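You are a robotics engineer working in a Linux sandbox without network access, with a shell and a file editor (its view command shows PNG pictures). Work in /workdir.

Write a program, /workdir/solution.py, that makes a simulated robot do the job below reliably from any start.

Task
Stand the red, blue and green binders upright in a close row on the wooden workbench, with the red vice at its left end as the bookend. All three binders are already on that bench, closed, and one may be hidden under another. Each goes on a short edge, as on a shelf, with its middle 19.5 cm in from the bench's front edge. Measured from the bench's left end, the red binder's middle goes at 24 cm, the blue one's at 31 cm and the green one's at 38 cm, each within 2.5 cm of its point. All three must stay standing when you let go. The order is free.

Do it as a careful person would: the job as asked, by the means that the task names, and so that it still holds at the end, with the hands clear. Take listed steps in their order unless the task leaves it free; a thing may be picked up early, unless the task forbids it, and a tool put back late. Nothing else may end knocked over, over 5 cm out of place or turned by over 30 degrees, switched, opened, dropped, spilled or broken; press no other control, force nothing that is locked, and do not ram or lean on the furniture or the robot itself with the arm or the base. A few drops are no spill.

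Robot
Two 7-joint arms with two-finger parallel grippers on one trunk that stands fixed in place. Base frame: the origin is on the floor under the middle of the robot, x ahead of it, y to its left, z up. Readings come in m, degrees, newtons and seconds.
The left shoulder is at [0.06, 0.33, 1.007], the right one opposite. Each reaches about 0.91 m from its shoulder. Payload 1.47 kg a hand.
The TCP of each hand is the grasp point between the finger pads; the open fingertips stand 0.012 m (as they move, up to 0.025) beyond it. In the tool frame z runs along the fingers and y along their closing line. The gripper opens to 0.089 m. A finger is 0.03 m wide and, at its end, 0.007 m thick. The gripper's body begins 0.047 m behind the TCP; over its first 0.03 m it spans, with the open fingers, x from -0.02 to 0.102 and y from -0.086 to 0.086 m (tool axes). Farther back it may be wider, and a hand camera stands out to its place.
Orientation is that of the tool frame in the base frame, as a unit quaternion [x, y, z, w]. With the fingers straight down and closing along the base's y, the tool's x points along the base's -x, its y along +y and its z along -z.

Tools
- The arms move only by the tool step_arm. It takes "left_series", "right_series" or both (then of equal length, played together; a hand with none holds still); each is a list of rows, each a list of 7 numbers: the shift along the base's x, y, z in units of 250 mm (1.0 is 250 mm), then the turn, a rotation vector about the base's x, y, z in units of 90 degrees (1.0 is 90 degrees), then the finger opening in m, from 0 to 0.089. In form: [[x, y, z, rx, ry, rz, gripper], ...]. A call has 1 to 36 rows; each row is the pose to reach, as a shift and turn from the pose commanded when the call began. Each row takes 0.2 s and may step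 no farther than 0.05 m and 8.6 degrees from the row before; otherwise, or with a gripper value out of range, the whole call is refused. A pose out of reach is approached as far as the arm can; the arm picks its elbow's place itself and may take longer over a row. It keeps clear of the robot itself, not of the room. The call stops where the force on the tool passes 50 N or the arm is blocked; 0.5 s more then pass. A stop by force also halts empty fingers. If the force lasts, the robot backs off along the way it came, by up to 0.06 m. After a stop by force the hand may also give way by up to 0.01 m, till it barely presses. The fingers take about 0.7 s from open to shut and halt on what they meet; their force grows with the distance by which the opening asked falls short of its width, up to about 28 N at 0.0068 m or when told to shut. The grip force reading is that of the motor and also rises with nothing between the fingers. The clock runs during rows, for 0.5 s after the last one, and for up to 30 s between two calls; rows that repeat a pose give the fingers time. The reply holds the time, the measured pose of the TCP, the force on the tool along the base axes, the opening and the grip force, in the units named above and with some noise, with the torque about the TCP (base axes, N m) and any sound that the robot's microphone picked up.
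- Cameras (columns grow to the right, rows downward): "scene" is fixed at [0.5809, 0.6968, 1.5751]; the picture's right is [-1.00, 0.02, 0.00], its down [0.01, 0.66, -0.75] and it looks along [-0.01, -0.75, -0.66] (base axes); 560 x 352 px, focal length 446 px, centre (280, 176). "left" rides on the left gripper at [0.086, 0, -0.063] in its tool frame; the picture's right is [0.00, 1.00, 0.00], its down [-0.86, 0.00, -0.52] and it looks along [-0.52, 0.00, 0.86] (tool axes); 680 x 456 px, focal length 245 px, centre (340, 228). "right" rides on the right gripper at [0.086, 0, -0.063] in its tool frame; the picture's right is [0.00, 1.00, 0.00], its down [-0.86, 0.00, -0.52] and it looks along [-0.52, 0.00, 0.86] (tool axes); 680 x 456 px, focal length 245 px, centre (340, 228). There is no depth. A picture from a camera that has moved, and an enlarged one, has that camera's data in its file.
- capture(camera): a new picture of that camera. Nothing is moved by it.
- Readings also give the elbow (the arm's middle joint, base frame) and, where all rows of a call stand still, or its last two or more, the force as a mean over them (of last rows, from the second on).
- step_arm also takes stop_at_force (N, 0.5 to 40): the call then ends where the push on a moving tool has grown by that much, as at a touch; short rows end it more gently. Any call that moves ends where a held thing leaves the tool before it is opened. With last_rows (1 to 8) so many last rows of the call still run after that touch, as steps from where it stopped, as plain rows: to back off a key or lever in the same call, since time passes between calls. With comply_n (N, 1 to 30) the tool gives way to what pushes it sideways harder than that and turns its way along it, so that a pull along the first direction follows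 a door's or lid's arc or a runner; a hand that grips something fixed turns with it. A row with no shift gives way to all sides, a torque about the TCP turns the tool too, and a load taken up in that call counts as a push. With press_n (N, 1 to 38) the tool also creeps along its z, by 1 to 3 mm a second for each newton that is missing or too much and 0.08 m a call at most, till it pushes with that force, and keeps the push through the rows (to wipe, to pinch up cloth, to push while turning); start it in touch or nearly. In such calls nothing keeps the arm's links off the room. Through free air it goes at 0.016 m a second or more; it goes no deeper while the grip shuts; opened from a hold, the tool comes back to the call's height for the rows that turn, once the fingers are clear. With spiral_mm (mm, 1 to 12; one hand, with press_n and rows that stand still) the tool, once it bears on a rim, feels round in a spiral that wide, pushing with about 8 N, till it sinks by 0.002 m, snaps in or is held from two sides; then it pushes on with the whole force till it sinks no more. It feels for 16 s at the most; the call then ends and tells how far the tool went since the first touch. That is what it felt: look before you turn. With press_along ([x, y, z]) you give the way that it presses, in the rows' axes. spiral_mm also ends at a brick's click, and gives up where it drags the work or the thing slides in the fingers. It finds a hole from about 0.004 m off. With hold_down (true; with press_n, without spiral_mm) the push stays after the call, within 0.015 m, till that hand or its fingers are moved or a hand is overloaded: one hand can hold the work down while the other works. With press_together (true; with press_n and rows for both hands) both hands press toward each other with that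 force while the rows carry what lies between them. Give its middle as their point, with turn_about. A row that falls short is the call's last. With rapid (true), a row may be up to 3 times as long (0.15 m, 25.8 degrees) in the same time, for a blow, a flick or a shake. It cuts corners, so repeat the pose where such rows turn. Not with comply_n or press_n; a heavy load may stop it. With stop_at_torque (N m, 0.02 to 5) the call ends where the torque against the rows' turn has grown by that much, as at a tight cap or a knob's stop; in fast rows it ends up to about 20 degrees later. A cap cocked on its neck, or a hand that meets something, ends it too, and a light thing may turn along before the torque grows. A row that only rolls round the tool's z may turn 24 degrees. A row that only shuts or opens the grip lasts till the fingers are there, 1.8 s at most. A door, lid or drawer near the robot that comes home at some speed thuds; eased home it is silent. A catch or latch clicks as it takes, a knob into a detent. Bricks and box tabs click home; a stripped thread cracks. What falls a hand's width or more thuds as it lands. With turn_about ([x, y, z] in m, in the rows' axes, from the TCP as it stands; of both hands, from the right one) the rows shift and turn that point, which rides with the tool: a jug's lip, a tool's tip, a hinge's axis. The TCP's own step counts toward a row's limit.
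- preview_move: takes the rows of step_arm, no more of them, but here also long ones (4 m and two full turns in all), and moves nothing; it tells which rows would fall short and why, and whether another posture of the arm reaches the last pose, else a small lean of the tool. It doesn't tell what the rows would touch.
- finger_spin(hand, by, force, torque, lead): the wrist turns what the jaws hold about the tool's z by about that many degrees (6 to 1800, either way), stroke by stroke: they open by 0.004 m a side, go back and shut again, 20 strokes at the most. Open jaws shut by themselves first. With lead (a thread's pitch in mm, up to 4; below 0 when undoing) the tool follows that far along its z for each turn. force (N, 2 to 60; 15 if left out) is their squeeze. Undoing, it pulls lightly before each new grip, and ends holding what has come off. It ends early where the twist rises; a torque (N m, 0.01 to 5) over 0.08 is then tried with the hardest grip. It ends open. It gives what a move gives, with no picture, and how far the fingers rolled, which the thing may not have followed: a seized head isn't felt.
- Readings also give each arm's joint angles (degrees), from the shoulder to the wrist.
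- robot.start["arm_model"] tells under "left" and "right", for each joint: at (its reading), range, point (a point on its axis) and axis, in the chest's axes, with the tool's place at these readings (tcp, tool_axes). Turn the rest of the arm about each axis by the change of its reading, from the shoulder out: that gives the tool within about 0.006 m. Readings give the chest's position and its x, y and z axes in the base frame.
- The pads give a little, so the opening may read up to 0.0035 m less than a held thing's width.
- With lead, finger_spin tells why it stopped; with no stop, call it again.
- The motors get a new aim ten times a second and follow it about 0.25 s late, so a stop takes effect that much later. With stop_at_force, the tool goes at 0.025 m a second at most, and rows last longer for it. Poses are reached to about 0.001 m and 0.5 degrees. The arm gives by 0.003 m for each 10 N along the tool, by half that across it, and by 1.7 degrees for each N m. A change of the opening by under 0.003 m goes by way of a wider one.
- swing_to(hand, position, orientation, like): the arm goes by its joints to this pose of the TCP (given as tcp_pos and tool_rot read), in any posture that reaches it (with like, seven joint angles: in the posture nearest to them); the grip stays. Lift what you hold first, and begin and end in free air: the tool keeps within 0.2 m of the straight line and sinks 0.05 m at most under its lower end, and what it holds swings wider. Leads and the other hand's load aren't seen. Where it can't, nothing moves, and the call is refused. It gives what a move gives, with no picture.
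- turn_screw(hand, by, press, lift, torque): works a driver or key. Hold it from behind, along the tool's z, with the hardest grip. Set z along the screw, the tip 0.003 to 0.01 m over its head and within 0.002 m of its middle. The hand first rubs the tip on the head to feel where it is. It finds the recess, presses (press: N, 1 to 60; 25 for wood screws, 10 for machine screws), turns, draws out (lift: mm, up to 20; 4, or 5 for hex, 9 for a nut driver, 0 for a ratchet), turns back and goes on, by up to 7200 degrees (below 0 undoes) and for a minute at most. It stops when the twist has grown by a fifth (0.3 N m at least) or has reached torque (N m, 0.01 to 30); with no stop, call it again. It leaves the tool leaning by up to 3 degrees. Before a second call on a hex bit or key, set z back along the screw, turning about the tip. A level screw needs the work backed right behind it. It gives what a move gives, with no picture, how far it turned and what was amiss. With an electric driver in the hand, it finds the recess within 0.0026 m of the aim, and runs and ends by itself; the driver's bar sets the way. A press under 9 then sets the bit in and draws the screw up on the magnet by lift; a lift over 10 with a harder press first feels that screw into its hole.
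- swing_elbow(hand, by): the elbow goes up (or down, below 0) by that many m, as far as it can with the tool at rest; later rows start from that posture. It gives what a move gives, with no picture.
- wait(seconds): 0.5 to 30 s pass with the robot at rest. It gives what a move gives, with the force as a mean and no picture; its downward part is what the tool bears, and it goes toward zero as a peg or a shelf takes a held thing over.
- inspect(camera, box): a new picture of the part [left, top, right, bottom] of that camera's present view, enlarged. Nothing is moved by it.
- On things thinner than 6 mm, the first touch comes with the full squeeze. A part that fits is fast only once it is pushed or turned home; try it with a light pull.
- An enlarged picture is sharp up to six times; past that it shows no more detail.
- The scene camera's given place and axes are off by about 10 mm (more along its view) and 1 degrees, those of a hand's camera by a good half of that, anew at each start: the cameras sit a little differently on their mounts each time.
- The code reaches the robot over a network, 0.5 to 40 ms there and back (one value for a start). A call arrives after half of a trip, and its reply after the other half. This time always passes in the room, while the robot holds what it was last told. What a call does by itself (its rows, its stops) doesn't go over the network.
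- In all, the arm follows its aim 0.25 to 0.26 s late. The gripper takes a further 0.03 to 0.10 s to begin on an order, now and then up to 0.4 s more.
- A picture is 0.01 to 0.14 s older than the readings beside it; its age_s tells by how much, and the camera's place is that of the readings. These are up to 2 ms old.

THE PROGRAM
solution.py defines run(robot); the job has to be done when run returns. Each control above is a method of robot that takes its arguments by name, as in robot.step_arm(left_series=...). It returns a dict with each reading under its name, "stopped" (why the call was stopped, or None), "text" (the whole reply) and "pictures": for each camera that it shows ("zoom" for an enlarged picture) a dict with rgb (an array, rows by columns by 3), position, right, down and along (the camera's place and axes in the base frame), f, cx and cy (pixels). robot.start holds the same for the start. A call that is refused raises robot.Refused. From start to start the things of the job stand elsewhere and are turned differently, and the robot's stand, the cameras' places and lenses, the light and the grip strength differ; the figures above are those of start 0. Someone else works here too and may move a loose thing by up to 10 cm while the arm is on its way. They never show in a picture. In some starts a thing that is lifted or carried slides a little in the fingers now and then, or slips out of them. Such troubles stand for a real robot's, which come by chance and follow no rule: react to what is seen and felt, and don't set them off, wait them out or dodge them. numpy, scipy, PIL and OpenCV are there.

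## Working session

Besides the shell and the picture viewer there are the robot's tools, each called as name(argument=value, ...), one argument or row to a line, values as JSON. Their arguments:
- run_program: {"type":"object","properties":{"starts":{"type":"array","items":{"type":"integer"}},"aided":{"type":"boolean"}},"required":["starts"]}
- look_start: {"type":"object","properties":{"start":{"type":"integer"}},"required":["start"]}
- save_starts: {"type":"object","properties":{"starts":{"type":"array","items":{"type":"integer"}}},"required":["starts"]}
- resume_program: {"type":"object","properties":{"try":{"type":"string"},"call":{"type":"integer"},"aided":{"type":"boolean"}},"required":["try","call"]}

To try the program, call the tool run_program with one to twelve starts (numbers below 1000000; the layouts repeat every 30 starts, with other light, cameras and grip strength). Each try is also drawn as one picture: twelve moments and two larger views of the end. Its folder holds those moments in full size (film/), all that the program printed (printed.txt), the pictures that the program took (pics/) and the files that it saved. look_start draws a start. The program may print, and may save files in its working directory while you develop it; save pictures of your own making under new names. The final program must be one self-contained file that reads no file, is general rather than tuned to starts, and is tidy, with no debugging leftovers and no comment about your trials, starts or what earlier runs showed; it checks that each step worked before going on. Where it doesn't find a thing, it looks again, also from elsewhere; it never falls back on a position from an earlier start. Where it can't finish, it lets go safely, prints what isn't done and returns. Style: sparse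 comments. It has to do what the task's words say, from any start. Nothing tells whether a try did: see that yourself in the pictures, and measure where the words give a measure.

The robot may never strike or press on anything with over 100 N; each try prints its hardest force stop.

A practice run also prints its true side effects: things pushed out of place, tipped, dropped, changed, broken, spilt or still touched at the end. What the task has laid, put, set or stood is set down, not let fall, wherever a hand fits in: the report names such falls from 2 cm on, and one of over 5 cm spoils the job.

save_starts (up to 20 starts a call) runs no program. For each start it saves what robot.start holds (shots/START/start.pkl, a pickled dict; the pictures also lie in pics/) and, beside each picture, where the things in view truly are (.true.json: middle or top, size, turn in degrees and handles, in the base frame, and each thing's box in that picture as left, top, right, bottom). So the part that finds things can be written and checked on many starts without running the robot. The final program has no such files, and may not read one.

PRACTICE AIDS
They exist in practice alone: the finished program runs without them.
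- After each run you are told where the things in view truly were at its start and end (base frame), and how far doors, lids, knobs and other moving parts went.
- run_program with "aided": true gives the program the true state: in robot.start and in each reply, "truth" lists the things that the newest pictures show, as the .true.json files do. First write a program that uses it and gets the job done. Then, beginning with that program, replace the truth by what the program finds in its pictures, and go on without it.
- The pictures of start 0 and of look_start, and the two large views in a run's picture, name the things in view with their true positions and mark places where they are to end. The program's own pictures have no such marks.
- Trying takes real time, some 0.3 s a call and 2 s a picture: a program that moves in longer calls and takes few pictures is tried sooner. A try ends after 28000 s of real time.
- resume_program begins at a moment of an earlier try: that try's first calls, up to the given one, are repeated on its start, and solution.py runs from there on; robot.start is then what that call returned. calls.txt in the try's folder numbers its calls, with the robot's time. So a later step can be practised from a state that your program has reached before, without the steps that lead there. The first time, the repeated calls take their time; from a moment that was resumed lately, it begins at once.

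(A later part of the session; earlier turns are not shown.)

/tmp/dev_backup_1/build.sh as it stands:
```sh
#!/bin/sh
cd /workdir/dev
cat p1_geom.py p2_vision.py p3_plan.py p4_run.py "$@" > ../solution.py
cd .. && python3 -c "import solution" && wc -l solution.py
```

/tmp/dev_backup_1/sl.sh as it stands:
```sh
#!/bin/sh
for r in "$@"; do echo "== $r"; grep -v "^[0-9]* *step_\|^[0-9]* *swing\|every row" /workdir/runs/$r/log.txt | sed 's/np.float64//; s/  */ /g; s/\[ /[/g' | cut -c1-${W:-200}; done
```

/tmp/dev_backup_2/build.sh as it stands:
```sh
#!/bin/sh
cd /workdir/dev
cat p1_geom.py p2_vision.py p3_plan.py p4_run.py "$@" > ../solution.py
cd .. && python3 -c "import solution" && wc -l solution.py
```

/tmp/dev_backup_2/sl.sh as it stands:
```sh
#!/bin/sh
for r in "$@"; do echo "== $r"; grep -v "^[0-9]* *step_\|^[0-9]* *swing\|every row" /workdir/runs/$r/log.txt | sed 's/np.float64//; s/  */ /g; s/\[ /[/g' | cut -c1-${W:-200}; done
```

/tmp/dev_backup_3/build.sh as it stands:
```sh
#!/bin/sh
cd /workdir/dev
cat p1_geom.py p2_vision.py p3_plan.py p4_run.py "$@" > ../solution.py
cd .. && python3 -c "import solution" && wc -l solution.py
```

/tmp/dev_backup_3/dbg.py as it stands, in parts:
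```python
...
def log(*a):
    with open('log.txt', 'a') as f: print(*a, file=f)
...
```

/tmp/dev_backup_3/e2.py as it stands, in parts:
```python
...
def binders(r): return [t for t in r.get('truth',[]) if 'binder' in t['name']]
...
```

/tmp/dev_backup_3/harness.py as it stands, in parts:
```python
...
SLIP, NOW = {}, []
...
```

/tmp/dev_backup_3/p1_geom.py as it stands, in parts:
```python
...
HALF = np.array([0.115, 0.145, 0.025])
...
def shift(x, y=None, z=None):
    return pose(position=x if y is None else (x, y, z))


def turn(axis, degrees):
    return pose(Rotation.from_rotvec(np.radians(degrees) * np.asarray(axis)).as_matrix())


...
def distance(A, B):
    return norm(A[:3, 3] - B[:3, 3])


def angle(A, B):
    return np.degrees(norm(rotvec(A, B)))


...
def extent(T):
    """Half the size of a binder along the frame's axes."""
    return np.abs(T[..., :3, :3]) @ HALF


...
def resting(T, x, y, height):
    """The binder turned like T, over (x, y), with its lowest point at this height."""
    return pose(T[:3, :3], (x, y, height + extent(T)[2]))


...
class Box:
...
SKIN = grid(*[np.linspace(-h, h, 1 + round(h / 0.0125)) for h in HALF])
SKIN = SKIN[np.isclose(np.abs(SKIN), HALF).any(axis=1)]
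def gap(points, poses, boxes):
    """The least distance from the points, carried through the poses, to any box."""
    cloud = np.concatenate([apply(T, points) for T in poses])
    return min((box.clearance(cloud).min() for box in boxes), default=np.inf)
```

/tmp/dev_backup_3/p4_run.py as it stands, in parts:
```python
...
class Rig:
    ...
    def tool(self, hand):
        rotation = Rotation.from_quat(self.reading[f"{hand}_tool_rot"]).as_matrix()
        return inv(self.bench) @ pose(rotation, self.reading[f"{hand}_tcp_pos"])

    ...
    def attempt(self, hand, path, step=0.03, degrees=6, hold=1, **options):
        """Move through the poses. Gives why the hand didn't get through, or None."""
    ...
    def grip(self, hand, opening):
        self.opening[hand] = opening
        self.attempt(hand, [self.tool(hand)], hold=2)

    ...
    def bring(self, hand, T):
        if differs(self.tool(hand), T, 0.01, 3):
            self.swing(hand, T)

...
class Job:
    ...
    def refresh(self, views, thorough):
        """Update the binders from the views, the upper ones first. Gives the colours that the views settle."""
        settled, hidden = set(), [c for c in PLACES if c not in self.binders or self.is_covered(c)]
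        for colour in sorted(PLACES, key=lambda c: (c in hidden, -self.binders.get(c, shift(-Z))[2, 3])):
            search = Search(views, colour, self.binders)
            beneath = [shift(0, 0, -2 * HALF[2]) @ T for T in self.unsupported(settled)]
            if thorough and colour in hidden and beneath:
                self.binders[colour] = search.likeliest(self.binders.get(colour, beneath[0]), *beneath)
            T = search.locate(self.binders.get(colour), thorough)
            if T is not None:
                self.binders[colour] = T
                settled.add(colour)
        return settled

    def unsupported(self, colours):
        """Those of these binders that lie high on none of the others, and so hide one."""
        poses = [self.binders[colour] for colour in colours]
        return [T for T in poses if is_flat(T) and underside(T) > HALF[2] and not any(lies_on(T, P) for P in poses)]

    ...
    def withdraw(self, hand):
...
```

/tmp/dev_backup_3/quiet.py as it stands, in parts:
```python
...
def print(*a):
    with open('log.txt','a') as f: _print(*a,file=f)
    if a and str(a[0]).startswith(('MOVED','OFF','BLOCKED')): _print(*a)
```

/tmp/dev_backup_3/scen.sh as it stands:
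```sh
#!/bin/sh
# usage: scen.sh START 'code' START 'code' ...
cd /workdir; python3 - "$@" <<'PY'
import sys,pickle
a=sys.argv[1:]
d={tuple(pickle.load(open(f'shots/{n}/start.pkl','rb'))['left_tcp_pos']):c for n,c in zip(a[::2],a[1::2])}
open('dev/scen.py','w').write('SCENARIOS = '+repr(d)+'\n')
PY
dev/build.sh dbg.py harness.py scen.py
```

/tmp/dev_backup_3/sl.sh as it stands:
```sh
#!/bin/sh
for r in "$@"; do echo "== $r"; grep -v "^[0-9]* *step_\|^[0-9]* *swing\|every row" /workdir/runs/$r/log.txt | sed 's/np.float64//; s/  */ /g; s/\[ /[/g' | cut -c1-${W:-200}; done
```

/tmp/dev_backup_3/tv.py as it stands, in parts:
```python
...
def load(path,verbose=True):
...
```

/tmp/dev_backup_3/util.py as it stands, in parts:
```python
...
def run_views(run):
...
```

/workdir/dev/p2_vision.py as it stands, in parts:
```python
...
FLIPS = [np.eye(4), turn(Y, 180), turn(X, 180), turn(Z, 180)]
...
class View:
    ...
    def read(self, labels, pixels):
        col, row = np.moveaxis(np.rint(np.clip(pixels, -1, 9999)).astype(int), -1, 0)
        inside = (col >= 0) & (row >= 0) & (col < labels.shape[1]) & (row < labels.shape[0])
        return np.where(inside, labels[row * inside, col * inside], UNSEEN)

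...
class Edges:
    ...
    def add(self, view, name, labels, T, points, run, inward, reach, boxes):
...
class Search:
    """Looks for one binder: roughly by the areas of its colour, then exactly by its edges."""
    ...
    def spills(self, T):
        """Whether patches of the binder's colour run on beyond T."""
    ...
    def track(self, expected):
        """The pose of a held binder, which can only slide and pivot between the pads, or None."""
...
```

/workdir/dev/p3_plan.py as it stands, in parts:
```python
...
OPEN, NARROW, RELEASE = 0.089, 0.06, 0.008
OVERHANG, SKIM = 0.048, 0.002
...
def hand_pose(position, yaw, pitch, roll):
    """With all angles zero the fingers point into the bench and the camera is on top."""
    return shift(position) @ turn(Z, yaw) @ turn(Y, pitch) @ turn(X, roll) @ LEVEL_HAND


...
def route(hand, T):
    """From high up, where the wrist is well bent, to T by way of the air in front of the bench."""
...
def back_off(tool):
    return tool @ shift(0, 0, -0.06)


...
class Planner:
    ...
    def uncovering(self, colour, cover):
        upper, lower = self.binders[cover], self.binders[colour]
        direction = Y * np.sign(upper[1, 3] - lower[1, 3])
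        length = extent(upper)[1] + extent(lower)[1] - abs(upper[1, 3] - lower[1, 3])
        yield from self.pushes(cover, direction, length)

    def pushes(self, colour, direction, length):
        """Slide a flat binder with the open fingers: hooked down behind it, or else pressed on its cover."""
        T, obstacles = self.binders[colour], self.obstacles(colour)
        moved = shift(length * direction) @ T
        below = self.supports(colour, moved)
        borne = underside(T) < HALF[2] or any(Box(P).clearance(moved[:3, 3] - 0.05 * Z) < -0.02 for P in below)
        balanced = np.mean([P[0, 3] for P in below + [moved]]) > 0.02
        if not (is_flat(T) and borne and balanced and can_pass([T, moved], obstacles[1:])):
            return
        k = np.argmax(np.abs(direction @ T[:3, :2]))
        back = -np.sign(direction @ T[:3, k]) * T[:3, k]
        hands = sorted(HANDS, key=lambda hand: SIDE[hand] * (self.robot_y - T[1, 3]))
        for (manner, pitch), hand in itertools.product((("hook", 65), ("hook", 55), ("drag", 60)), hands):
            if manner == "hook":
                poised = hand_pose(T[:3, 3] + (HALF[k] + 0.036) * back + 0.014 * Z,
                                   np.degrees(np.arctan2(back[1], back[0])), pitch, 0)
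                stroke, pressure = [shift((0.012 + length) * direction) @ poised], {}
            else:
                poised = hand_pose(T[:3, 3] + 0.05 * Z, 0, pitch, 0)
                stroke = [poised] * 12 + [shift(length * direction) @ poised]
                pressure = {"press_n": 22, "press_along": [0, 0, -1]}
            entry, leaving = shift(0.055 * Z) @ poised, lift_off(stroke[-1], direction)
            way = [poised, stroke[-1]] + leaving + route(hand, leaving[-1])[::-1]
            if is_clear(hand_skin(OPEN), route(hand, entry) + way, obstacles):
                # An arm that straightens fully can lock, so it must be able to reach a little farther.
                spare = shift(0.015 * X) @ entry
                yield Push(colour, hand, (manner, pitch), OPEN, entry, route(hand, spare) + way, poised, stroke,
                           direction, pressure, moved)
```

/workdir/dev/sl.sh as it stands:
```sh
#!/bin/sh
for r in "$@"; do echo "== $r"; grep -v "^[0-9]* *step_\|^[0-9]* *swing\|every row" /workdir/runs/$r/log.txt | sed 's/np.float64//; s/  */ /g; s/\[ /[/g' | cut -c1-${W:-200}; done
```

```bash
cd /workdir; for r in 028_start1 028_start3 028_start7; do echo $r; grep -A9 "HARNESS slip" runs/$r/log.txt | cut -c1-130; done; head -5 runs/028_start1/calls.txt; dev/build.sh dbg.py
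```

```text
028_start1
HARNESS slip red
42   step_ r 93.4 [ -26 -320   95] [  0   0 -60] F [0.0, -1.1, -5.1] w 0.0886 q [  69   21    1  118 -105   78   80]  
43   step_ r 94.8 [ -98 -319   96] [  0   0 -60] F [0.1, -0.1, -4.0] w 0.0886 q [ 74  18   6 122 -99  85  80]  
44   step_ r 96.5 [ -96 -319   97] [  0   0 -60] F [0.4, -0.9, -0.6] w 0.0 q [ 74  18   6 122 -99  85  81]  
45   step_ r 98.1 [-157 -318   97] [  0   0 -60] F [-0.9, -0.5, -0.1] w 0.0 q [ 79  17  10 124 -93  91  81]  
46   step_ r 102.0 [-157 -400  419] [-15   0 -60] F [0.2, -0.8, 0.2] w 0.0 q [ 75  -6  13 104 -87 103  39]  
47   swing r 104.8 [ -77 -837  436] [28 45 36] F [0.6, -0.1, 0.3] w 0.0 q [  3 -39 -17 105  18  78  -4]  
48   step_ r 106.5 [ -77 -836  436] [27 44 36] F [0.7, 0.1, 0.2] w 0.0889 q [  3 -39 -17 105  18  78  -3]  
REFRESH 2 7.3 red [  45 -309   25] [2 0 0] err [ 0  1 -7] | blue [  17 -608   75] [0 0 0] err [ 0 -1  0] | green [  69 -614   25] 
51   swing r 116.9 [ -79 -789  380] [-90  65   0] F [0.7, 0.1, -0.2] w 0.0889 q [-36 -18  39  81 -15 113  85]  
028_start3
HARNESS slip red
33   step_ r 76.1 [ -27 -318  140] [  0   0 -30] F [1.4, 2.3, -5.6] w 0.0887 q [  58   20    7  113 -109   73  104]  
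34   step_ r 77.4 [ -98 -316  141] [  0   0 -30] F [1.0, 0.9, -3.8] w 0.0887 q [  63   16   11  119 -103   81  104]  
35   step_ r 80.1 [ -98 -317  140] [ -1   0 -30] F [0.6, -0.1, -0.5] w 0.0002 q [  63   16   11  119 -103   81  105]  
36   step_ r 81.7 [-157 -315  140] [ -1   0 -30] F [-0.3, -0.6, 0.3] w 0.0002 q [ 67  14  15 122 -98  87 105]  
37   step_ r 84.6 [-158 -401  420] [-15   0 -30] F [-0.4, 0.0, 0.2] w 0.0002 q [ 63  -6  17 104 -88  95  69]  
38   swing r 87.6 [ -77 -837  437] [27 44 36] F [-0.4, 0.2, 0.3] w 0.0002 q [ 13 -33 -23 100  14  73  -1]  
39   step_ r 89.4 [ -77 -837  437] [27 44 36] F [0.1, 0.4, 0.0] w 0.0888 q [ 13 -33 -22 100  14  73  -1]  
REFRESH 2 19.3 red [  49 -280   89] [27  0 28] err [ 0  2 -1] | blue [  59 -608   75] [-179    0  180] err [-1  1  0] | green? [  
42   swing r 111.6 [ -80 -607  380] [ 2 65  1] F [0.3, 0.0, 0.1] w 0.0888 q [ 33 -19  -2  92 -13  85  29]  
028_start7
HARNESS slip blue
73   step_ r 147.7 [  39 -603  352] [ 0 24  0] F [-2.3, 0.4, 3.7] w 0.0888 q [ 54 -18 -20 115 -67  39  71]  
74   step_ r 149.0 [ -24 -604  375] [-1 24 -1] F [-0.5, -0.3, -0.1] w 0.0888 q [ 55 -28 -12 119 -64  48  69]  
75   step_ r 150.7 [ -24 -604  375] [-1 24 -1] F [-0.5, 0.5, 0.5] w 0.0001 q [ 55 -27 -12 119 -64  49  69]  
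76   step_ r 152.4 [ -78 -604  401] [-1 24 -1] F [0.6, 0.0, -0.8] w 0.0001 q [ 57 -34  -7 120 -62  58  68]  
77   swing r 155.3 [ -77 -836  436] [27 45 37] F [-0.5, 0.1, 0.4] w 0.0001 q [ 14 -34 -17 103  13  70   6]  
78   step_ r 157.0 [ -77 -836  436] [27 45 37] F [0.2, 0.4, -0.6] w 0.0884 q [ 14 -34 -17 103  13  70   6]  
REFRESH 2 8.8 red [ 194 -234  145] [ 0  0 90] err [-1  1  0] | blue? [  25 -605  262] [-1 25 89] err [-3  2 67] | green [  70 -613
81   step_ l 168.0 [ -13 -223  397] [-11  43 -16] F [0.0, 0.6, 0.1] w 0.0888 q [ 14 -30  -6 112   0  50  12]  
83   step_ l 170.0 [-76 -62 437] [-27  45 -36] F [-0.6, 0.2, -0.8] w 0.0888 q [ 19 -32 -32  96  12  75  -4]  
1 3.6 s swing_to
2 3.7 s capture
3 7.5 s swing_to
4 7.5 s capture
5 12.4 s step_arm
1169 solution.py
```

resume_program(
  try="028_start1",
  call=48,
  aided=true,
)

```text
start 1: the program ran to its end; ended at 330 s after 128 calls; force stops 0; side effects: none; picture: runs/029_start1/film.png
truly, at the start (base frame, m): report binder middle [0.55, 0.13, 0.925], turned 26.0 degrees; fitting bench top top [0.805, -0.3, 0.9], turned -90.0 degrees; report binder middle [0.54, -0.155, 0.975], turned 50.0 degrees; report binder middle [0.55, -0.165, 0.925], turned 20.0 degrees; vice screw bar middle [0.4, 0.36, 0.946], turned to -0.0 degrees (shut 0.0, open 200.0); vice jaw middle [0.474, 0.36, 0.97], slid to -0.0 (shut 0.0, open 0.08)
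truly, at the end (base frame, m): report binder middle [0.674, 0.21, 1.045], turned 90.0 degrees; fitting bench top top [0.805, -0.3, 0.9], turned -90.0 degrees; report binder middle [0.674, 0.135, 1.045], turned 90.0 degrees; report binder middle [0.676, 0.061, 1.045], turned 90.0 degrees; vice jaw middle [0.474, 0.36, 0.97], slid to -0.0 (shut 0.0, open 0.08); vice screw bar middle [0.4, 0.36, 0.946], turned to -0.0 degrees (shut 0.0, open 200.0)
truly, parts that move: vice screw bar turns from 0 (shut) to 200 (open) degrees: -0 at the start, -0 to -0 on the way, -0 at the end; vice jaw slides from 0 (shut) to 80 (open) mm: -0 at the start, -0 to -0 on the way, -0 at the end; left fitting bench drawer slides from 0 (shut) to 415 (open) mm: 0 at the start, 0 to 0 on the way, 0 at the end
Trouble with the blue binder: it has shifted in the fingers
All three binders stand in their places.
```

resume_program(
  try="028_start3",
  call=39,
  aided=true,
)

```text
start 3: the program ran to its end; ended at 392 s after 143 calls; force stops 0; side effects: binder s5 on the floor; binder s5 was dropped, not set down; picture: runs/030_start3/film.png
truly, at the start (base frame, m): report binder middle [0.6, 0.13, 0.925], turned 26.0 degrees; fitting bench top top [0.855, -0.3, 0.9], turned -90.0 degrees; report binder middle [0.59, -0.155, 0.975], turned 50.0 degrees; report binder middle [0.6, -0.165, 0.925], turned 20.0 degrees; vice screw bar middle [0.45, 0.36, 0.946], turned to -0.0 degrees (shut 0.0, open 200.0); vice jaw middle [0.525, 0.36, 0.97], slid to -0.0 (shut 0.0, open 0.08)
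truly, at the end (base frame, m): report binder middle [0.353, 0.216, 0.025], turned 108.0 degrees; fitting bench top top [0.855, -0.3, 0.9], turned -90.0 degrees; report binder middle [0.547, -0.16, 0.975], turned -2.0 degrees; report binder middle [0.601, -0.165, 0.925], turned -1.0 degrees; vice jaw middle [0.525, 0.36, 0.97], slid to -0.0 (shut 0.0, open 0.08); vice screw bar middle [0.45, 0.36, 0.946], turned to -0.0 degrees (shut 0.0, open 200.0)
truly, parts that move: vice screw bar turns from 0 (shut) to 200 (open) degrees: -0 at the start, -0 to -0 on the way, -0 at the end; vice jaw slides from 0 (shut) to 80 (open) mm: -0 at the start, -0 to -0 on the way, -0 at the end; left fitting bench drawer slides from 0 (shut) to 415 (open) mm: 0 at the start, 0 to 0 on the way, 0 at the end
Not done: the red binder is not seen standing in its place.
Not done: the blue binder is not seen standing in its place.
Not done: the green binder is not seen standing in its place.
```

resume_program(
  try="028_start7",
  call=78,
  aided=true,
)

```text
start 7: the program ran to its end; ended at 287 s after 75 calls; force stops 0; side effects: none; picture: runs/031_start7/film.png
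truly, at the start (base frame, m): report binder middle [0.6, 0.18, 0.925], turned 26.0 degrees; fitting bench top top [0.855, -0.25, 0.9], turned -90.0 degrees; report binder middle [0.59, -0.105, 0.975], turned 50.0 degrees; report binder middle [0.6, -0.115, 0.925], turned 20.0 degrees; vice screw bar middle [0.45, 0.41, 0.946], turned to -0.0 degrees (shut 0.0, open 200.0); vice jaw middle [0.524, 0.41, 0.97], slid to -0.0 (shut 0.0, open 0.08)
truly, at the end (base frame, m): report binder middle [0.725, 0.264, 1.045], turned 90.0 degrees; fitting bench top top [0.855, -0.25, 0.9], turned -90.0 degrees; report binder middle [0.728, 0.19, 1.045], turned 90.0 degrees; report binder middle [0.724, 0.114, 1.045], turned 89.0 degrees; vice jaw middle [0.524, 0.41, 0.97], slid to -0.0 (shut 0.0, open 0.08); vice screw bar middle [0.45, 0.41, 0.946], turned to -0.0 degrees (shut 0.0, open 200.0)
truly, parts that move: vice screw bar turns from 0 (shut) to 200 (open) degrees: -0 at the start, -0 to -0 on the way, -0 at the end; vice jaw slides from 0 (shut) to 80 (open) mm: -0 at the start, -0 to -0 on the way, -0 at the end; left fitting bench drawer slides from 0 (shut) to 415 (open) mm: 0 at the start, 0 to 0 on the way, 0 at the end
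All three binders stand in their places.
```

```bash
cd /workdir; W=170 dev/sl.sh 030_start3 | head -50; W=170 dev/sl.sh 029_start1 | head -24
```

```text
== 030_start3
BENCH [531 449 900] [0 0 0] [0.001 -0.001 0. ] 15.6
REFRESH 2 6.9 blue [59 -611 75] [1 0 0] err [0 -2 0] | red? [59 -611 25] [1 0 0] err [-11 4 0] | green? [59 -611 25] [1 0 0] err [-11 4 0]
22 preview right_series right hand would fall short: row 1, 2, 3, 4, 7, 8, 9, 10 (row 1: the arm is stretched; short by 0.069 m and 52.0 degrees; no clear posture reaches
26 preview left_series left hand would fall short: row 1, 2, 3, 4, 5, 6, 7, 8, 9, 10 (row 1: the arm is stretched; short by 0.262 m and 83.0 degrees; no clear posture rea
30 preview right_series right hand would fall short: row 1, 2, 3, 4, 5, 6, 7, 8, 9, 10 (row 1: the arm is stretched; short by 0.084 m and 64.0 degrees; no clear posture r
34 preview left_series left hand would fall short: row 1, 2, 3, 4, 5, 6, 7, 8, 9, 10 (row 1: the arm is stretched; short by 0.278 m and 91.0 degrees; no clear posture rea
PLAN ('Push', 'blue', 'right', ('drag', 60), 0.089, (0.0)) 0.2
REFRESH 1 0.3 blue [58 -608 75] [1 0 0] err [-1 1 0] | red? [59 -611 25] [1 0 0] err [-11 4 0] | green? [59 -611 25] [1 0 0] err [-11 4 0]
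REFRESH 2 10.1 blue [59 -610 75] [1 0 0] err [0 -1 0] | red? [59 -610 25] [1 0 0] err [-11 5 0] | green? [59 -611 25] [1 0 0] err [-11 4 0]
50 preview right_series right hand would fall short: row 1, 2, 3, 4, 7, 8, 9, 10 (row 1: the arm is stretched; short by 0.07 m and 53.0 degrees; no clear posture reaches 
54 preview left_series left hand would fall short: row 1, 2, 3, 4, 5, 6, 7, 8, 9, 10 (row 1: the arm is stretched; short by 0.26 m and 84.0 degrees; no clear posture reac
58 preview right_series right hand would fall short: row 1, 2, 3, 4, 5, 6, 7, 8, 9, 10 (row 1: the arm is stretched; short by 0.083 m and 64.0 degrees; no clear posture r
62 preview left_series left hand would fall short: row 1, 2, 3, 4, 5, 6, 7, 8, 9, 10 (row 1: the arm is stretched; short by 0.278 m and 91.0 degrees; no clear posture rea
PLAN ('Push', 'blue', 'right', ('drag', 60), 0.089, (0.0)) 0.3
REFRESH 1 0.4 blue [59 -608 75] [1 0 0] err [0 1 0] | red? [59 -610 25] [1 0 0] err [-11 5 0] | green? [59 -611 25] [1 0 0] err [-11 4 0]
REFRESH 2 7.7 blue [59 -610 75] [1 0 0] err [-1 -1 0] | red? [59 -610 25] [1 0 0] err [-11 5 0] | green? [59 -611 25] [1 0 0] err [-11 4 0]
78 preview right_series right hand would fall short: row 1, 2, 3, 4, 7, 8, 9, 10 (row 1: the arm is stretched; short by 0.069 m and 52.0 degrees; no clear posture reaches
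82 preview left_series left hand would fall short: row 1, 2, 3, 4, 5, 6, 7, 8, 9, 10 (row 1: the arm is stretched; short by 0.261 m and 84.0 degrees; no clear posture rea
86 preview right_series right hand would fall short: row 1, 2, 3, 4, 5, 6, 7, 8, 9, 10 (row 1: the arm is stretched; short by 0.082 m and 64.0 degrees; no clear posture r
90 preview left_series left hand would fall short: row 1, 2, 3, 4, 5, 6, 7, 8, 9, 10 (row 1: the arm is stretched; short by 0.279 m and 91.0 degrees; no clear posture rea
PLAN ('Push', 'blue', 'right', ('drag', 60), 0.089, (0.0)) 0.4
REFRESH 1 0.4 blue [59 -608 75] [1 0 0] err [-1 1 0] | red? [59 -610 25] [1 0 0] err [-11 5 0] | green? [59 -611 25] [1 0 0] err [-11 4 0]
REFRESH 2 8.9 blue [60 -610 75] [1 0 0] err [0 -1 0] | red? [59 -610 25] [1 0 0] err [-12 5 0] | green? [59 -611 25] [1 0 0] err [-12 4 0]
PLAN ('Push', 'blue', 'right', ('hook', 65), 0.089, (0.0)) 0.6
REFRESH 1 0.4 blue [59 -608 75] [1 0 0] err [-1 1 0] | red? [59 -610 25] [1 0 0] err [-12 5 0] | green? [59 -611 25] [1 0 0] err [-12 4 0]
REFRESH 2 5.1 blue [17 -610 75] [0 0 0] err [0 0 0] | red? [17 -610 25] [0 0 0] err [0 0 -50] | green [70 -615 25] [0 0 0] err [0 0 0]
118 preview right_series right hand would fall short: row 1, 2, 10 (row 1: the arm is stretched; short by 0.068 m and 52.0 degrees; no clear posture reaches the last pose
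122 preview left_series left hand would fall short: row 1, 2, 3, 4, 5, 6, 7, 8, 9, 10 (row 1: the arm is stretched; short by 0.264 m and 84.0 degrees; no clear posture re
126 preview right_series right hand would fall short: row 1, 2, 3, 4, 7, 8, 9, 10 (row 1: the arm is stretched; short by 0.083 m and 64.0 degrees; no clear posture reache
130 preview left_series left hand would fall short: row 1, 2, 3, 4, 5, 6, 7, 8, 9, 10 (row 1: the arm is stretched; short by 0.278 m and 90.0 degrees; no clear posture re
PLAN ('Push', 'blue', 'right', ('drag', 60), 0.089, (0.0)) 0.2
REFRESH 1 0.3 blue [17 -608 75] [0 0 0] err [0 2 0] | red? [17 -610 25] [0 0 0] err [0 0 -50] | green [70 -614 25] [0 0 0] err [0 1 0]
REFRESH 2 4.7 blue [17 -610 75] [0 0 0] err [0 0 0] | red? [17 -610 25] [0 0 0] err [0 0 -50] | green [70 -615 25] [0 0 0] err [-1 0 0]
PLAN None 0.3
== 029_start1
BENCH [481 446 900] [0 0 0] [0.001 -0.004 0. ] 20.2
REFRESH 2 6.9 red [41 -311 25] [3 0 0] err [0 3 -7] | blue [17 -609 75] [0 0 0] err [0 1 0] | green [69 -621 25] [0 0 180] err [-1 -6 0]
PLAN ('Carry', 'red', 'right', (0, 0), 0.089, (-0.094)) 0.2
REFRESH 1 0.2 red [41 -308 25] [3 0 0] err [0 6 -7] | blue [18 -609 75] [0 0 0] err [1 1 0] | green [70 -614 25] [0 0 0] err [0 1 0]
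TRACK red exp [38 -309 33] [3 -1 1] got [42 -308 33] [2 -1 1] ('err [0 6 1]', (0.94)) 0.1
TRACK red exp [43 -314 88] [3 0 28] got [47 -319 86] [1 1 28] ('err [0 1 -2]', (0.92)) 0.1
TRACK red exp [45 -310 140] [2 0 61] got None 0.4
TRACK red exp [50 -313 147] [-1 0 90] got [50 -313 147] [-1 1 90] ('err [0 4 -1]', (0.93)) 0.1
TRACK red exp [50 -233 147] [1 0 90] got [50 -233 147] [1 2 90] ('err [0 4 -1]', (0.92)) 0.1
TRACK red exp [195 -236 147] [0 0 90] got [199 -236 144] [0 1 90] ('err [3 4 -4]', (0.64)) 0.1
REFRESH 2 0.3 red [193 -238 145] [0 0 90] err [-1 2 0] | blue [17 -610 75] [0 0 0] err [0 1 0] | green [69 -613 25] [0 0 0] err [-1 2 0]
PLAN ('Carry', 'blue', 'right', (0.07, 0), 0.089, (-0.094)) 0.2
REFRESH 1 0.2 red [194 -238 145] [0 0 90] err [0 2 0] | blue [18 -610 75] [1 0 0] err [1 1 0] | green [70 -614 25] [0 0 0] err [0 1 0]
TRACK blue exp [18 -610 75] [1 0 0] got [18 -611 75] [0 0 0] ('err [1 0 0]', (0.93)) 0.1
TRACK blue exp [25 -609 152] [1 3 30] got None 0.3
TRACK blue exp [50 -611 212] [0 11 60] got [46 -616 204] [-1 12 59] ('err [0 3 -4]', (0.9)) 0.1
TRACK blue exp [91 -613 233] [-1 24 89] got [89 -613 237] [-1 26 89] ('err [0 4 2]', (0.94)) 0.1
TRACK blue exp [121 -399 187] [0 24 90] got [115 -399 183] [0 30 90] ('err [1 4 0]', (0.89)) 0.2
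TRACK blue exp [52 -399 150] [0 -1 90] got [42 -399 151] [0 3 90] ('err [0 4 0]', (0.9)) 0.2
REFRESH 2 0.4 red [193 -237 145] [0 0 90] err [-1 3 0] | blue [49 -402 145] [0 0 90] err [0 2 0] | green [70 -610 25] [0 0 0] err [0 5 0]
PLAN ('Carry', 'blue', 'right', (0, 0), 0.089, (-0.094)) 0.1
REFRESH 1 0.2 red [194 -238 145] [0 0 90] err [0 2 0] | blue [49 -403 145] [0 0 90] err [0 1 0] | green? [70 -610 25] [0 0 0] err [0 5 0]
TRACK blue exp [49 -402 145] [0 0 90] got [49 -402 146] [0 0 90] ('err [-1 3 1]', (0.9)) 0.1
```

View /workdir/runs/030_start3/film.png

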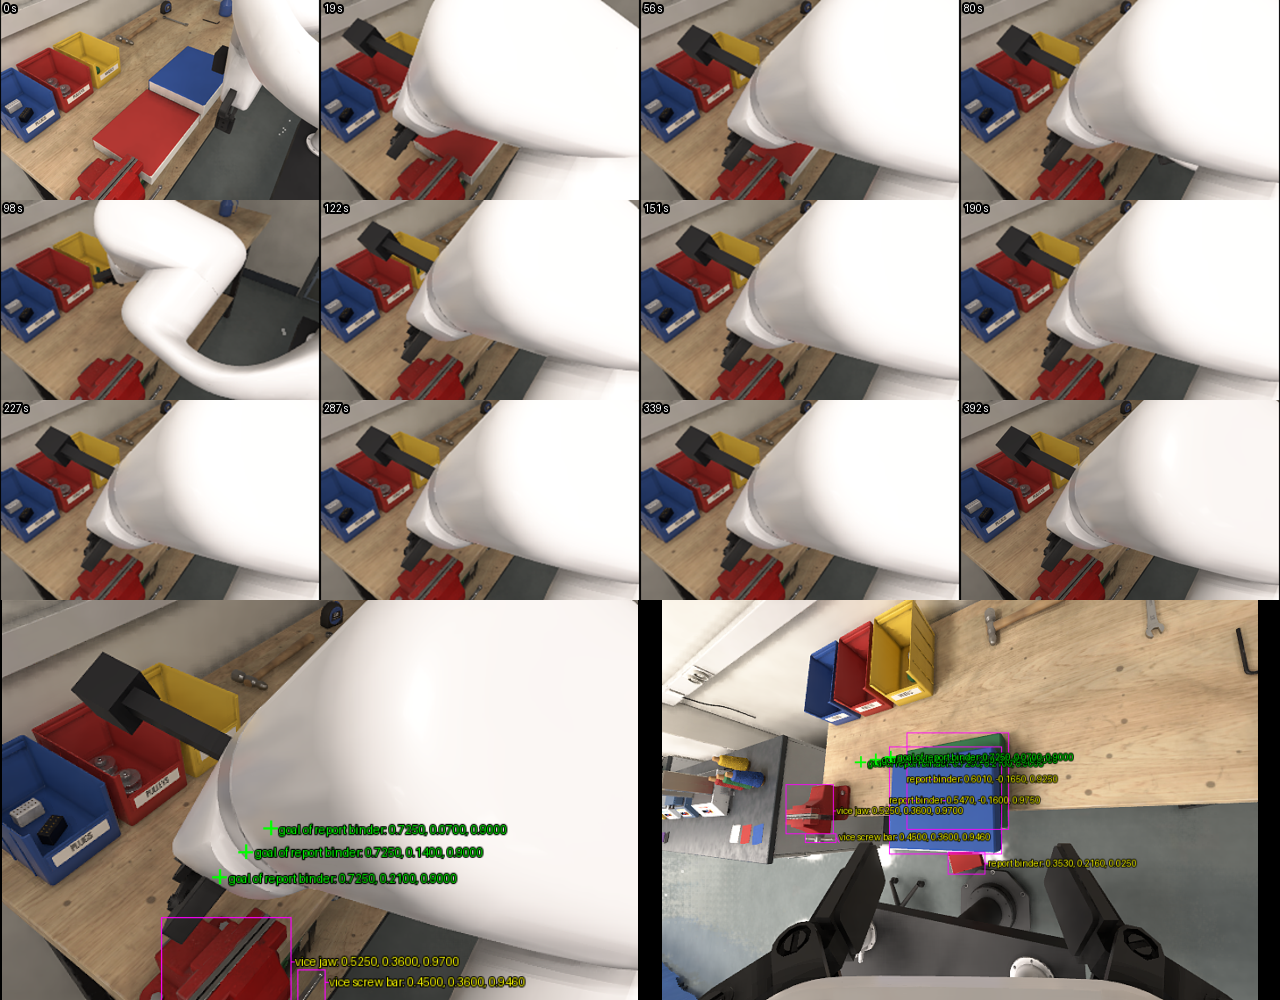

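```bash
cd /workdir; ls runs/030_start3/pics | head -20; head -12 runs/030_start3/log.txt | cut -c1-200; sed -n 30,46p runs/030_start3/calls.txt; sed -n 30,42p runs/028_start3/calls.txt
```

```text
053_left.json
053_left.png
056_right.json
056_right.png
058_left.json
058_left.png
061_left.json
061_left.png
063_left.json
063_left.png
066_right.json
066_right.png
068_right.json
068_right.png
071_right.json
071_right.png
072_left.json
072_left.png
074_right.json
074_right.png
1   swing l 87.7 [ 509  300 1352] [ 0 59  0] F [0.3, 0.8, -0.2] w 0.0888 q [ 20 -14 -11  77  -7  86   8]  
3   swing r 90.2 [ 510 -301 1352] [ 0 59  0] F [0.1, -0.4, 0.0] w 0.0888 q [ 21 -13 -12  76  -7  86   8]  
5   step_ l 94.5 [ -22 -225  401] [40 58  0] F [-0.3, 0.0, 0.2] w 0.0888 q [ 20  -3   8  73 -29  96  62]  
7   step_ l 98.2 [ -10 -201  369] [-53  48 -16] F [-0.2, -0.1, 0.3] w 0.0888 q [ 40 -20 -33  99  21  70 -34]  
9   step_ l 100.6 [-78 -63 436] [-28  44 -37] F [0.1, 1.1, -0.4] w 0.0888 q [ 19 -33 -25 100  12  72   2]  
11   step_ r 103.6 [ -21 -776  400] [39 59  0] F [0.9, 0.1, 0.2] w 0.0888 q [ 26 -15 -30  85  13  85 -42]  
13   step_ r 107.2 [ -11 -700  381] [-14  66  29] F [-0.1, -0.1, -0.2] w 0.0888 q [ 14 -10   1  83 -11  86  57]  
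15   step_ r 109.4 [ -77 -837  437] [27 44 37] F [0.2, -0.8, -0.1] w 0.0888 q [ 24 -36 -28 100   7  72   4]  
BENCH [531 449 900] [0 0 0] [ 0.001 -0.001  0.   ] 15.6
REFRESH 2 6.9 blue [  59 -611   75] [1 0 0] err [ 0 -2  0] | red? [  59 -611   25] [1 0 0] err [-11   4   0] | green? [  59 -611   25] [1 0 0] err [-11   4   0]
19   swing l 130.2 [-77 -64 436] [-28  45 -37] F [-0.1, -0.1, 0.0] w 0.0888 q [ 18 -34 -25 100  11  73   2]  
20 swing_to REFUSED it found no way there; nothing moved
30 70.7 s capture
31 74.1 s step_arm
32 74.1 s capture
33 76.2 s step_arm
34 77.5 s step_arm
35 79.7 s step_arm
36 81.7 s step_arm
37 85.0 s step_arm
38 85.0 s swing_to
39 86.5 s step_arm
40 87.7 s swing_to
41 87.7 s capture
42 90.2 s swing_to
43 90.2 s capture
44 94.5 s step_arm
45 94.5 s capture
46 98.2 s step_arm
30 71.3 s capture
31 74.0 s step_arm
32 74.0 s capture
33 76.1 s step_arm
34 77.4 s step_arm
35 80.1 s step_arm
36 81.7 s step_arm
37 84.6 s step_arm
38 87.6 s swing_to
39 89.4 s step_arm
40 89.4 s capture
41 89.5 s capture
42 111.6 s swing_to
```

```bash
cd /workdir; python3 - <<'E'
from PIL import Image
a=Image.open('runs/030_start3/pics/053_left.png'); b=Image.open('runs/030_start3/pics/056_right.png')
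im=Image.new('RGB',(1360,456)); im.paste(a,(0,0)); im.paste(b,(680,0)); im.resize((1020,342)).save('/tmp/a.png')
E
```

```text
(no output)
```

View /tmp/a.png

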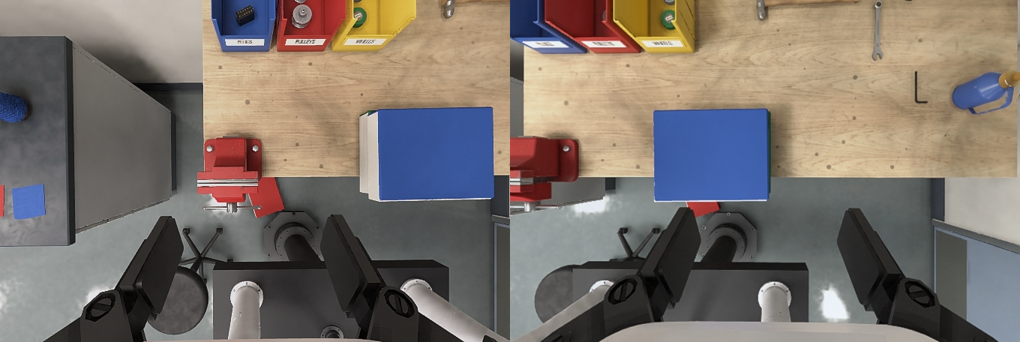

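```bash
cd /workdir; python3 - <<'E'
p='dev/p3_plan.py'; s=open(p).read()
old=s[s.index("        direction = Y * np.sign(upper"):s.index("    def pushes(")]
new='''        reach, offset = extent(upper)[1] + extent(lower)[1], upper[1, 3] - lower[1, 3]
        for side in sorted((-1, 1), key=lambda side: -side * offset):
            yield from self.pushes(cover, side * Y, reach - side * offset)

'''
s=s.replace(old,new)
open(p,'w').write(s)
p='dev/p4_run.py'; s=open(p).read()
s=s.replace('''                settled.add(colour)
        return settled
''','''                settled.add(colour)
        certain = [Box(self.binders[colour]) for colour in settled]
        for colour in set(self.binders) - settled:
            if thorough and gap(SKIN, [self.binders[colour]], certain) < -0.02:
                del self.binders[colour]
        return settled
''')
open(p,'w').write(s)
E
cat >> dev/harness.py <<'E'

def prop(job, colour, x, y, roll, yaw=0, up=-0.06, slant=10):
    rig, T = job.rig, job.binders[colour]
    flip = min(FLIPS, key=lambda f: angle(T @ f, np.eye(4))); T = T @ flip
    g = hand_pose((0.018 - HALF[0], up, 0), slant, 0, -90)
    way = route('right', back_off(T @ g)); rig.bring('right', way[0]); rig.opening['right'] = OPEN
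    rig.attempt('right', way[1:] + [T @ g]); rig.grip('right', 0)
    P = [resting(turn(X, r), *T[:2, 3], SKIM) for r in (10, 20, 30, 40, 50)] + [resting(turn(Z, yaw) @ turn(X, r), x, y, SKIM) for r in (50, roll + 5, roll + 1)]
    rig.attempt('right', [Q @ g for Q in P], step=0.01, degrees=4)
    rig.grip('right', OPEN); rig.attempt('right', [back_off(rig.tool('right'))], step=0.015); job.withdraw('right')
_follow_align = Job.align
LOOSE = {}
def loose_align(self, hand, T, grasp):
    grasp = _follow_align(self, hand, T, grasp)
    colour = NOW[-1]
    if LOOSE.get(colour) == SLIP['n', colour]:
        log('HARNESS loose', colour); self.rig.grip(hand, OPEN); self.rig.grip(hand, 0)
    return grasp
Job.align = loose_align
E
dev/scen.sh 1 'prop(job,"red",0.07,-0.25,33)' 3 'prop(job,"red",0.07,-0.23,38)' 8 'prop(job,"red",0.085,-0.27,29,-8)' 2 'LOOSE["blue"]=3' 6 'LOOSE["red"]=2; LOOSE["green"]=1; LOOSE["blue"]=4'
```

```text
1231 solution.py
```

run_program(
  starts=[1,3,8,2,6],
  aided=true,
)

```text
start 1: the program ran to its end; ended at 267 s after 140 calls; force stops 0; side effects: none; picture: runs/032_start1/film.png
truly, at the start (base frame, m): report binder middle [0.55, 0.13, 0.925], turned 26.0 degrees; fitting bench top top [0.805, -0.3, 0.9], turned -90.0 degrees; report binder middle [0.54, -0.155, 0.975], turned 50.0 degrees; report binder middle [0.55, -0.165, 0.925], turned 20.0 degrees; vice screw bar middle [0.4, 0.36, 0.946], turned to -0.0 degrees (shut 0.0, open 200.0); vice jaw middle [0.474, 0.36, 0.97], slid to -0.0 (shut 0.0, open 0.08)
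truly, at the end (base frame, m): report binder middle [0.677, 0.211, 1.045], turned 89.0 degrees; fitting bench top top [0.805, -0.3, 0.9], turned -90.0 degrees; report binder middle [0.675, 0.137, 1.045], turned 90.0 degrees; report binder middle [0.674, 0.063, 1.045], turned 90.0 degrees; vice jaw middle [0.474, 0.36, 0.97], slid to 0.0 (shut 0.0, open 0.08); vice screw bar middle [0.4, 0.36, 0.946], turned to 0.0 degrees (shut 0.0, open 200.0)
truly, parts that move: vice screw bar turns from 0 (shut) to 200 (open) degrees: -0 at the start, -0 to -0 on the way, 0 at the end; vice jaw slides from 0 (shut) to 80 (open) mm: -0 at the start, -0 to -0 on the way, 0 at the end
All three binders stand in their places.

start 3: the program ran to its end; ended at 236 s after 124 calls; force stops 0; side effects: none; picture: runs/032_start3/film.png
truly, at the start (base frame, m): report binder middle [0.6, 0.13, 0.925], turned 26.0 degrees; fitting bench top top [0.855, -0.3, 0.9], turned -90.0 degrees; report binder middle [0.59, -0.155, 0.975], turned 50.0 degrees; report binder middle [0.6, -0.165, 0.925], turned 20.0 degrees; vice screw bar middle [0.45, 0.36, 0.946], turned to -0.0 degrees (shut 0.0, open 200.0); vice jaw middle [0.525, 0.36, 0.97], slid to -0.0 (shut 0.0, open 0.08)
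truly, at the end (base frame, m): report binder middle [0.724, 0.212, 1.045], turned 90.0 degrees; fitting bench top top [0.855, -0.3, 0.9], turned -90.0 degrees; report binder middle [0.724, 0.139, 1.045], turned 91.0 degrees; report binder middle [0.721, 0.062, 1.045], turned 90.0 degrees; vice jaw middle [0.525, 0.36, 0.97], slid to -0.0 (shut 0.0, open 0.08); vice screw bar middle [0.45, 0.36, 0.946], turned to -0.0 degrees (shut 0.0, open 200.0)
truly, parts that move: vice screw bar turns from 0 (shut) to 200 (open) degrees: -0 at the start, -0 to -0 on the way, -0 at the end; vice jaw slides from 0 (shut) to 80 (open) mm: -0 at the start, -0 to -0 on the way, -0 at the end
All three binders stand in their places.

start 8: the program ran to its end; ended at 265 s after 143 calls; force stops 0; side effects: none; picture: runs/032_start8/film.png
truly, at the start (base frame, m): report binder middle [0.65, 0.13, 0.925], turned 26.0 degrees; fitting bench top top [0.905, -0.3, 0.9], turned -90.0 degrees; report binder middle [0.64, -0.155, 0.975], turned 50.0 degrees; report binder middle [0.65, -0.165, 0.925], turned 20.0 degrees; vice screw bar middle [0.5, 0.36, 0.946], turned to -0.0 degrees (shut 0.0, open 200.0); vice jaw middle [0.575, 0.36, 0.97], slid to -0.0 (shut 0.0, open 0.08)
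truly, at the end (base frame, m): report binder middle [0.777, 0.214, 1.045], turned 90.0 degrees; fitting bench top top [0.905, -0.3, 0.9], turned -90.0 degrees; report binder middle [0.769, 0.14, 1.045], turned 90.0 degrees; report binder middle [0.773, 0.064, 1.045], turned 90.0 degrees; vice jaw middle [0.575, 0.36, 0.97], slid to 0.0 (shut 0.0, open 0.08); vice screw bar middle [0.5, 0.36, 0.946], turned to 0.0 degrees (shut 0.0, open 200.0)
truly, parts that move: vice screw bar turns from 0 (shut) to 200 (open) degrees: -0 at the start, -0 to -0 on the way, 0 at the end; vice jaw slides from 0 (shut) to 80 (open) mm: -0 at the start, -0 to -0 on the way, 0 at the end
All three binders stand in their places.

start 2: the program ran to its end; ended at 252 s after 145 calls; force stops 0; side effects: none; picture: runs/032_start2/film.png
truly, at the start (base frame, m): report binder middle [0.55, 0.18, 0.925], turned 26.0 degrees; fitting bench top top [0.805, -0.25, 0.9], turned -90.0 degrees; report binder middle [0.54, -0.105, 0.975], turned 50.0 degrees; report binder middle [0.55, -0.115, 0.925], turned 20.0 degrees; vice screw bar middle [0.4, 0.41, 0.946], turned to -0.0 degrees (shut 0.0, open 200.0); vice jaw middle [0.475, 0.41, 0.97], slid to -0.0 (shut 0.0, open 0.08)
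truly, at the end (base frame, m): report binder middle [0.674, 0.264, 1.045], turned 90.0 degrees; fitting bench top top [0.805, -0.25, 0.9], turned -90.0 degrees; report binder middle [0.675, 0.188, 1.045], turned 90.0 degrees; report binder middle [0.674, 0.113, 1.045], turned 89.0 degrees; vice jaw middle [0.475, 0.41, 0.97], slid to -0.0 (shut 0.0, open 0.08); vice screw bar middle [0.4, 0.41, 0.946], turned to -0.0 degrees (shut 0.0, open 200.0)
truly, parts that move: vice screw bar turns from 0 (shut) to 200 (open) degrees: -0 at the start, -0 to -0 on the way, -0 at the end; vice jaw slides from 0 (shut) to 80 (open) mm: -0 at the start, -0 to -0 on the way, -0 at the end
Trouble with the blue binder: it has shifted in the fingers
All three binders stand in their places.

start 6: the program ran to its end; ended at 349 s after 204 calls; force stops 0; side effects: none; picture: runs/032_start6/film.png
truly, at the start (base frame, m): report binder middle [0.6, 0.13, 0.925], turned 26.0 degrees; fitting bench top top [0.855, -0.3, 0.9], turned -90.0 degrees; report binder middle [0.59, -0.155, 0.975], turned 50.0 degrees; report binder middle [0.6, -0.165, 0.925], turned 20.0 degrees; vice screw bar middle [0.45, 0.36, 0.946], turned to -0.0 degrees (shut 0.0, open 200.0); vice jaw middle [0.524, 0.36, 0.97], slid to -0.0 (shut 0.0, open 0.08)
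truly, at the end (base frame, m): report binder middle [0.724, 0.214, 1.045], turned 90.0 degrees; fitting bench top top [0.855, -0.3, 0.9], turned -90.0 degrees; report binder middle [0.724, 0.137, 1.045], turned 89.0 degrees; report binder middle [0.724, 0.064, 1.045], turned 91.0 degrees; vice jaw middle [0.524, 0.36, 0.97], slid to -0.0 (shut 0.0, open 0.08); vice screw bar middle [0.45, 0.36, 0.946], turned to -0.0 degrees (shut 0.0, open 200.0)
truly, parts that move: vice screw bar turns from 0 (shut) to 200 (open) degrees: -0 at the start, -0 to -0 on the way, -0 at the end; vice jaw slides from 0 (shut) to 80 (open) mm: -0 at the start, -0 to -0 on the way, -0 at the end
Trouble with the red binder: it has shifted in the fingers
Trouble with the blue binder: it has shifted in the fingers
Trouble with the green binder: it has shifted in the fingers
All three binders stand in their places.
```

```bash
cd /workdir; for r in 1 3 8; do W=150 dev/sl.sh 032_start$r | grep -A3 "HARNESS done"; done; for r in 2 6; do W=150 dev/sl.sh 032_start$r | grep -B1 -A3 "HARNESS loose"; done
```

```text
HARNESS done
REFRESH 2 9.0 red [143 -314 25] [2 0 0] err [0 1 -7] | blue [64 -605 75] [-2 0 0] err [0 -1 0] | green? [64 -605 25] [-2 0 0] err [-6 10 0]
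PLAN ('Push', 'red', 'left', ('hook', 65), 0.089, (0.0)) 0.3
REFRESH 1 0.6 red [145 -307 25] [2 0 0] err [2 8 -7] | blue [64 -606 75] [-1 0 0] err [0 -2 0] | green? [64 -605 25] [-2 0 0] err [-6 10 0]
HARNESS done
REFRESH 2 4.1 red [65 -250 96] [-172 0 149] err [0 2 0] | blue [59 -605 75] [0 0 0] err [1 1 0] | green? [60 -605 25] [0 0 0] err [-10 10 0]
PLAN ('Carry', 'red', 'right', (0, 0), 0.089, (0.097)) 0.1
REFRESH 1 0.6 red [64 -250 96] [-172 0 149] err [-1 2 0] | blue [58 -604 75] [1 0 0] err [0 2 0] | green? [60 -605 25] [0 0 0] err [-10 10 0]
HARNESS done
REFRESH 2 3.9 red [88 -268 96] [173 -4 152] err [-1 1 -1] | blue [60 -605 75] [0 0 0] err [0 0 0] | green? [60 -605 25] [0 0 0] err [-10 10 0]
PLAN ('Carry', 'red', 'right', (-0.05, 15), 0.089, (0.094)) 0.4
REFRESH 1 0.5 red [88 -268 97] [-7 4 28] err [-1 1 0] | blue [59 -604 75] [0 0 0] err [-1 1 0] | green? [60 -605 25] [0 0 0] err [-10 10 0]
TRACK blue exp [89 -606 232] [0 25 90] got [91 -606 234] [0 25 90] ('err [0 1 1]', (0.94)) 0.1
HARNESS loose blue
TRACK blue exp [118 -401 197] [0 25 90] got [91 -401 177] [0 22 90] ('err [1 5 -1]', (0.88)) 0.3
TRACK blue exp [61 -396 142] [0 -2 91] got [59 -396 149] [0 -2 91] ('err [1 4 1]', (0.87)) 0.1
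REFRESH 2 0.7 red [194 -234 145] [0 0 90] err [0 2 0] | blue [50 -402 145] [-2 0 90] err [1 1 0] | green [71 -614 25] [0 0 0] err [1 1 0]
TRACK red exp [70 -319 142] [0 0 61] got None 0.3
HARNESS loose red
TRACK red exp [74 -327 163] [-2 0 87] got None 0.3
REFRESH 2 3.4 red [78 -326 145] [-3 0 90] err [0 1 0] | blue [57 -607 75] [2 0 0] err [0 2 0] | green? [57 -607 25] [2 0 0] err [-13 8 0]
PLAN ('Carry', 'red', 'right', (0, 0), 0.089, (-0.094)) 0.1
--
TRACK blue exp [125 -399 185] [0 24 90] got [130 -399 186] [0 23 90] ('err [1 3 1]', (0.9)) 0.1
HARNESS loose blue
TRACK blue exp [49 -398 167] [0 0 91] got [46 -398 154] [0 -9 91] ('err [0 3 0]', (0.87)) 0.1
REFRESH 2 0.4 red [193 -235 145] [0 0 90] err [-1 1 0] | blue [71 -402 145] [-1 0 90] err [0 1 0] | green [70 -612 25] [0 0 0] err [0 3 0]
PLAN ('Carry', 'blue', 'right', (0, 0), 0.089, (-0.094)) 0.1
--
TRACK green exp [69 -613 94] [0 0 30] got None 0.3
HARNESS loose green
TRACK green exp [71 -616 143] [0 0 61] got None 0.5
TRACK green exp [70 -613 147] [0 0 91] got [92 -613 156] [0 5 91] ('err [2 3 -1]', (0.93)) 0.1
REFRESH 2 0.4 red [194 -236 145] [0 0 90] err [0 0 0] | blue [193 -311 145] [0 0 90] err [-1 3 0] | green [69 -619 145] [-1 0 90] err [0 2 0]
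```

```bash
cd /workdir; cat > dev/tl.py <<'E'
exec(''.join(open('/workdir/dev/'+f).read() for f in('p1_geom.py','p2_vision.py','p3_plan.py','util.py')))
for run in sys.argv[1:]:
    get,ns=run_views(run); done=set()
    for kind,idx,c,B,a,r,truth in pickle.load(open(f'/workdir/runs/{run}/calls.pkl','rb')):
        if kind=='track' and c not in done:
            done.add(c); S=Search([get(ns[i]) for i in idx],c,B); out=[]
            for d in ((0,0.04),(0,-0.04),(0,0.07),(0,-0.07),(0,0.1),(0,-0.1),(0.02,0.09),(-0.02,-0.09)):
                E=shift(*d,0)@r; T=S.track(E)
                out.append(('None',bool(S.spills(E))) if T is None else int(1000*distance(T,r)))
            print(run,c,out)
E
python3 dev/tl.py 027_start5 027_start9 027_start22 027_start16
```

```text
027_start5 red [0, 0, 0, 0, 0, 0, 0, 0]
027_start5 blue [0, 29, 0, 0, 0, 0, 0, 0]
027_start5 green [0, 25, 0, 0, 0, 0, 0, 0]
027_start9 red [0, 0, 0, 0, 0, 0, 0, 0]
027_start9 blue [0, 0, 0, 0, 0, 0, 0, 0]
027_start9 green [0, 0, 0, 0, 0, 0, 0, 0]
027_start22 red [0, 0, 0, 1, 0, 1, 0, 0]
027_start22 blue [0, 0, 0, 0, 0, 0, 0, 0]
027_start22 green [0, 25, 0, 0, 0, 0, 0, 0]
027_start16 red [0, 0, 0, 0, 0, 0, 0, 0]
027_start16 blue [0, 28, 0, 0, 0, 0, 0, 0]
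027_start16 green [0, 0, 0, 0, 0, 0, 0, 0]
```

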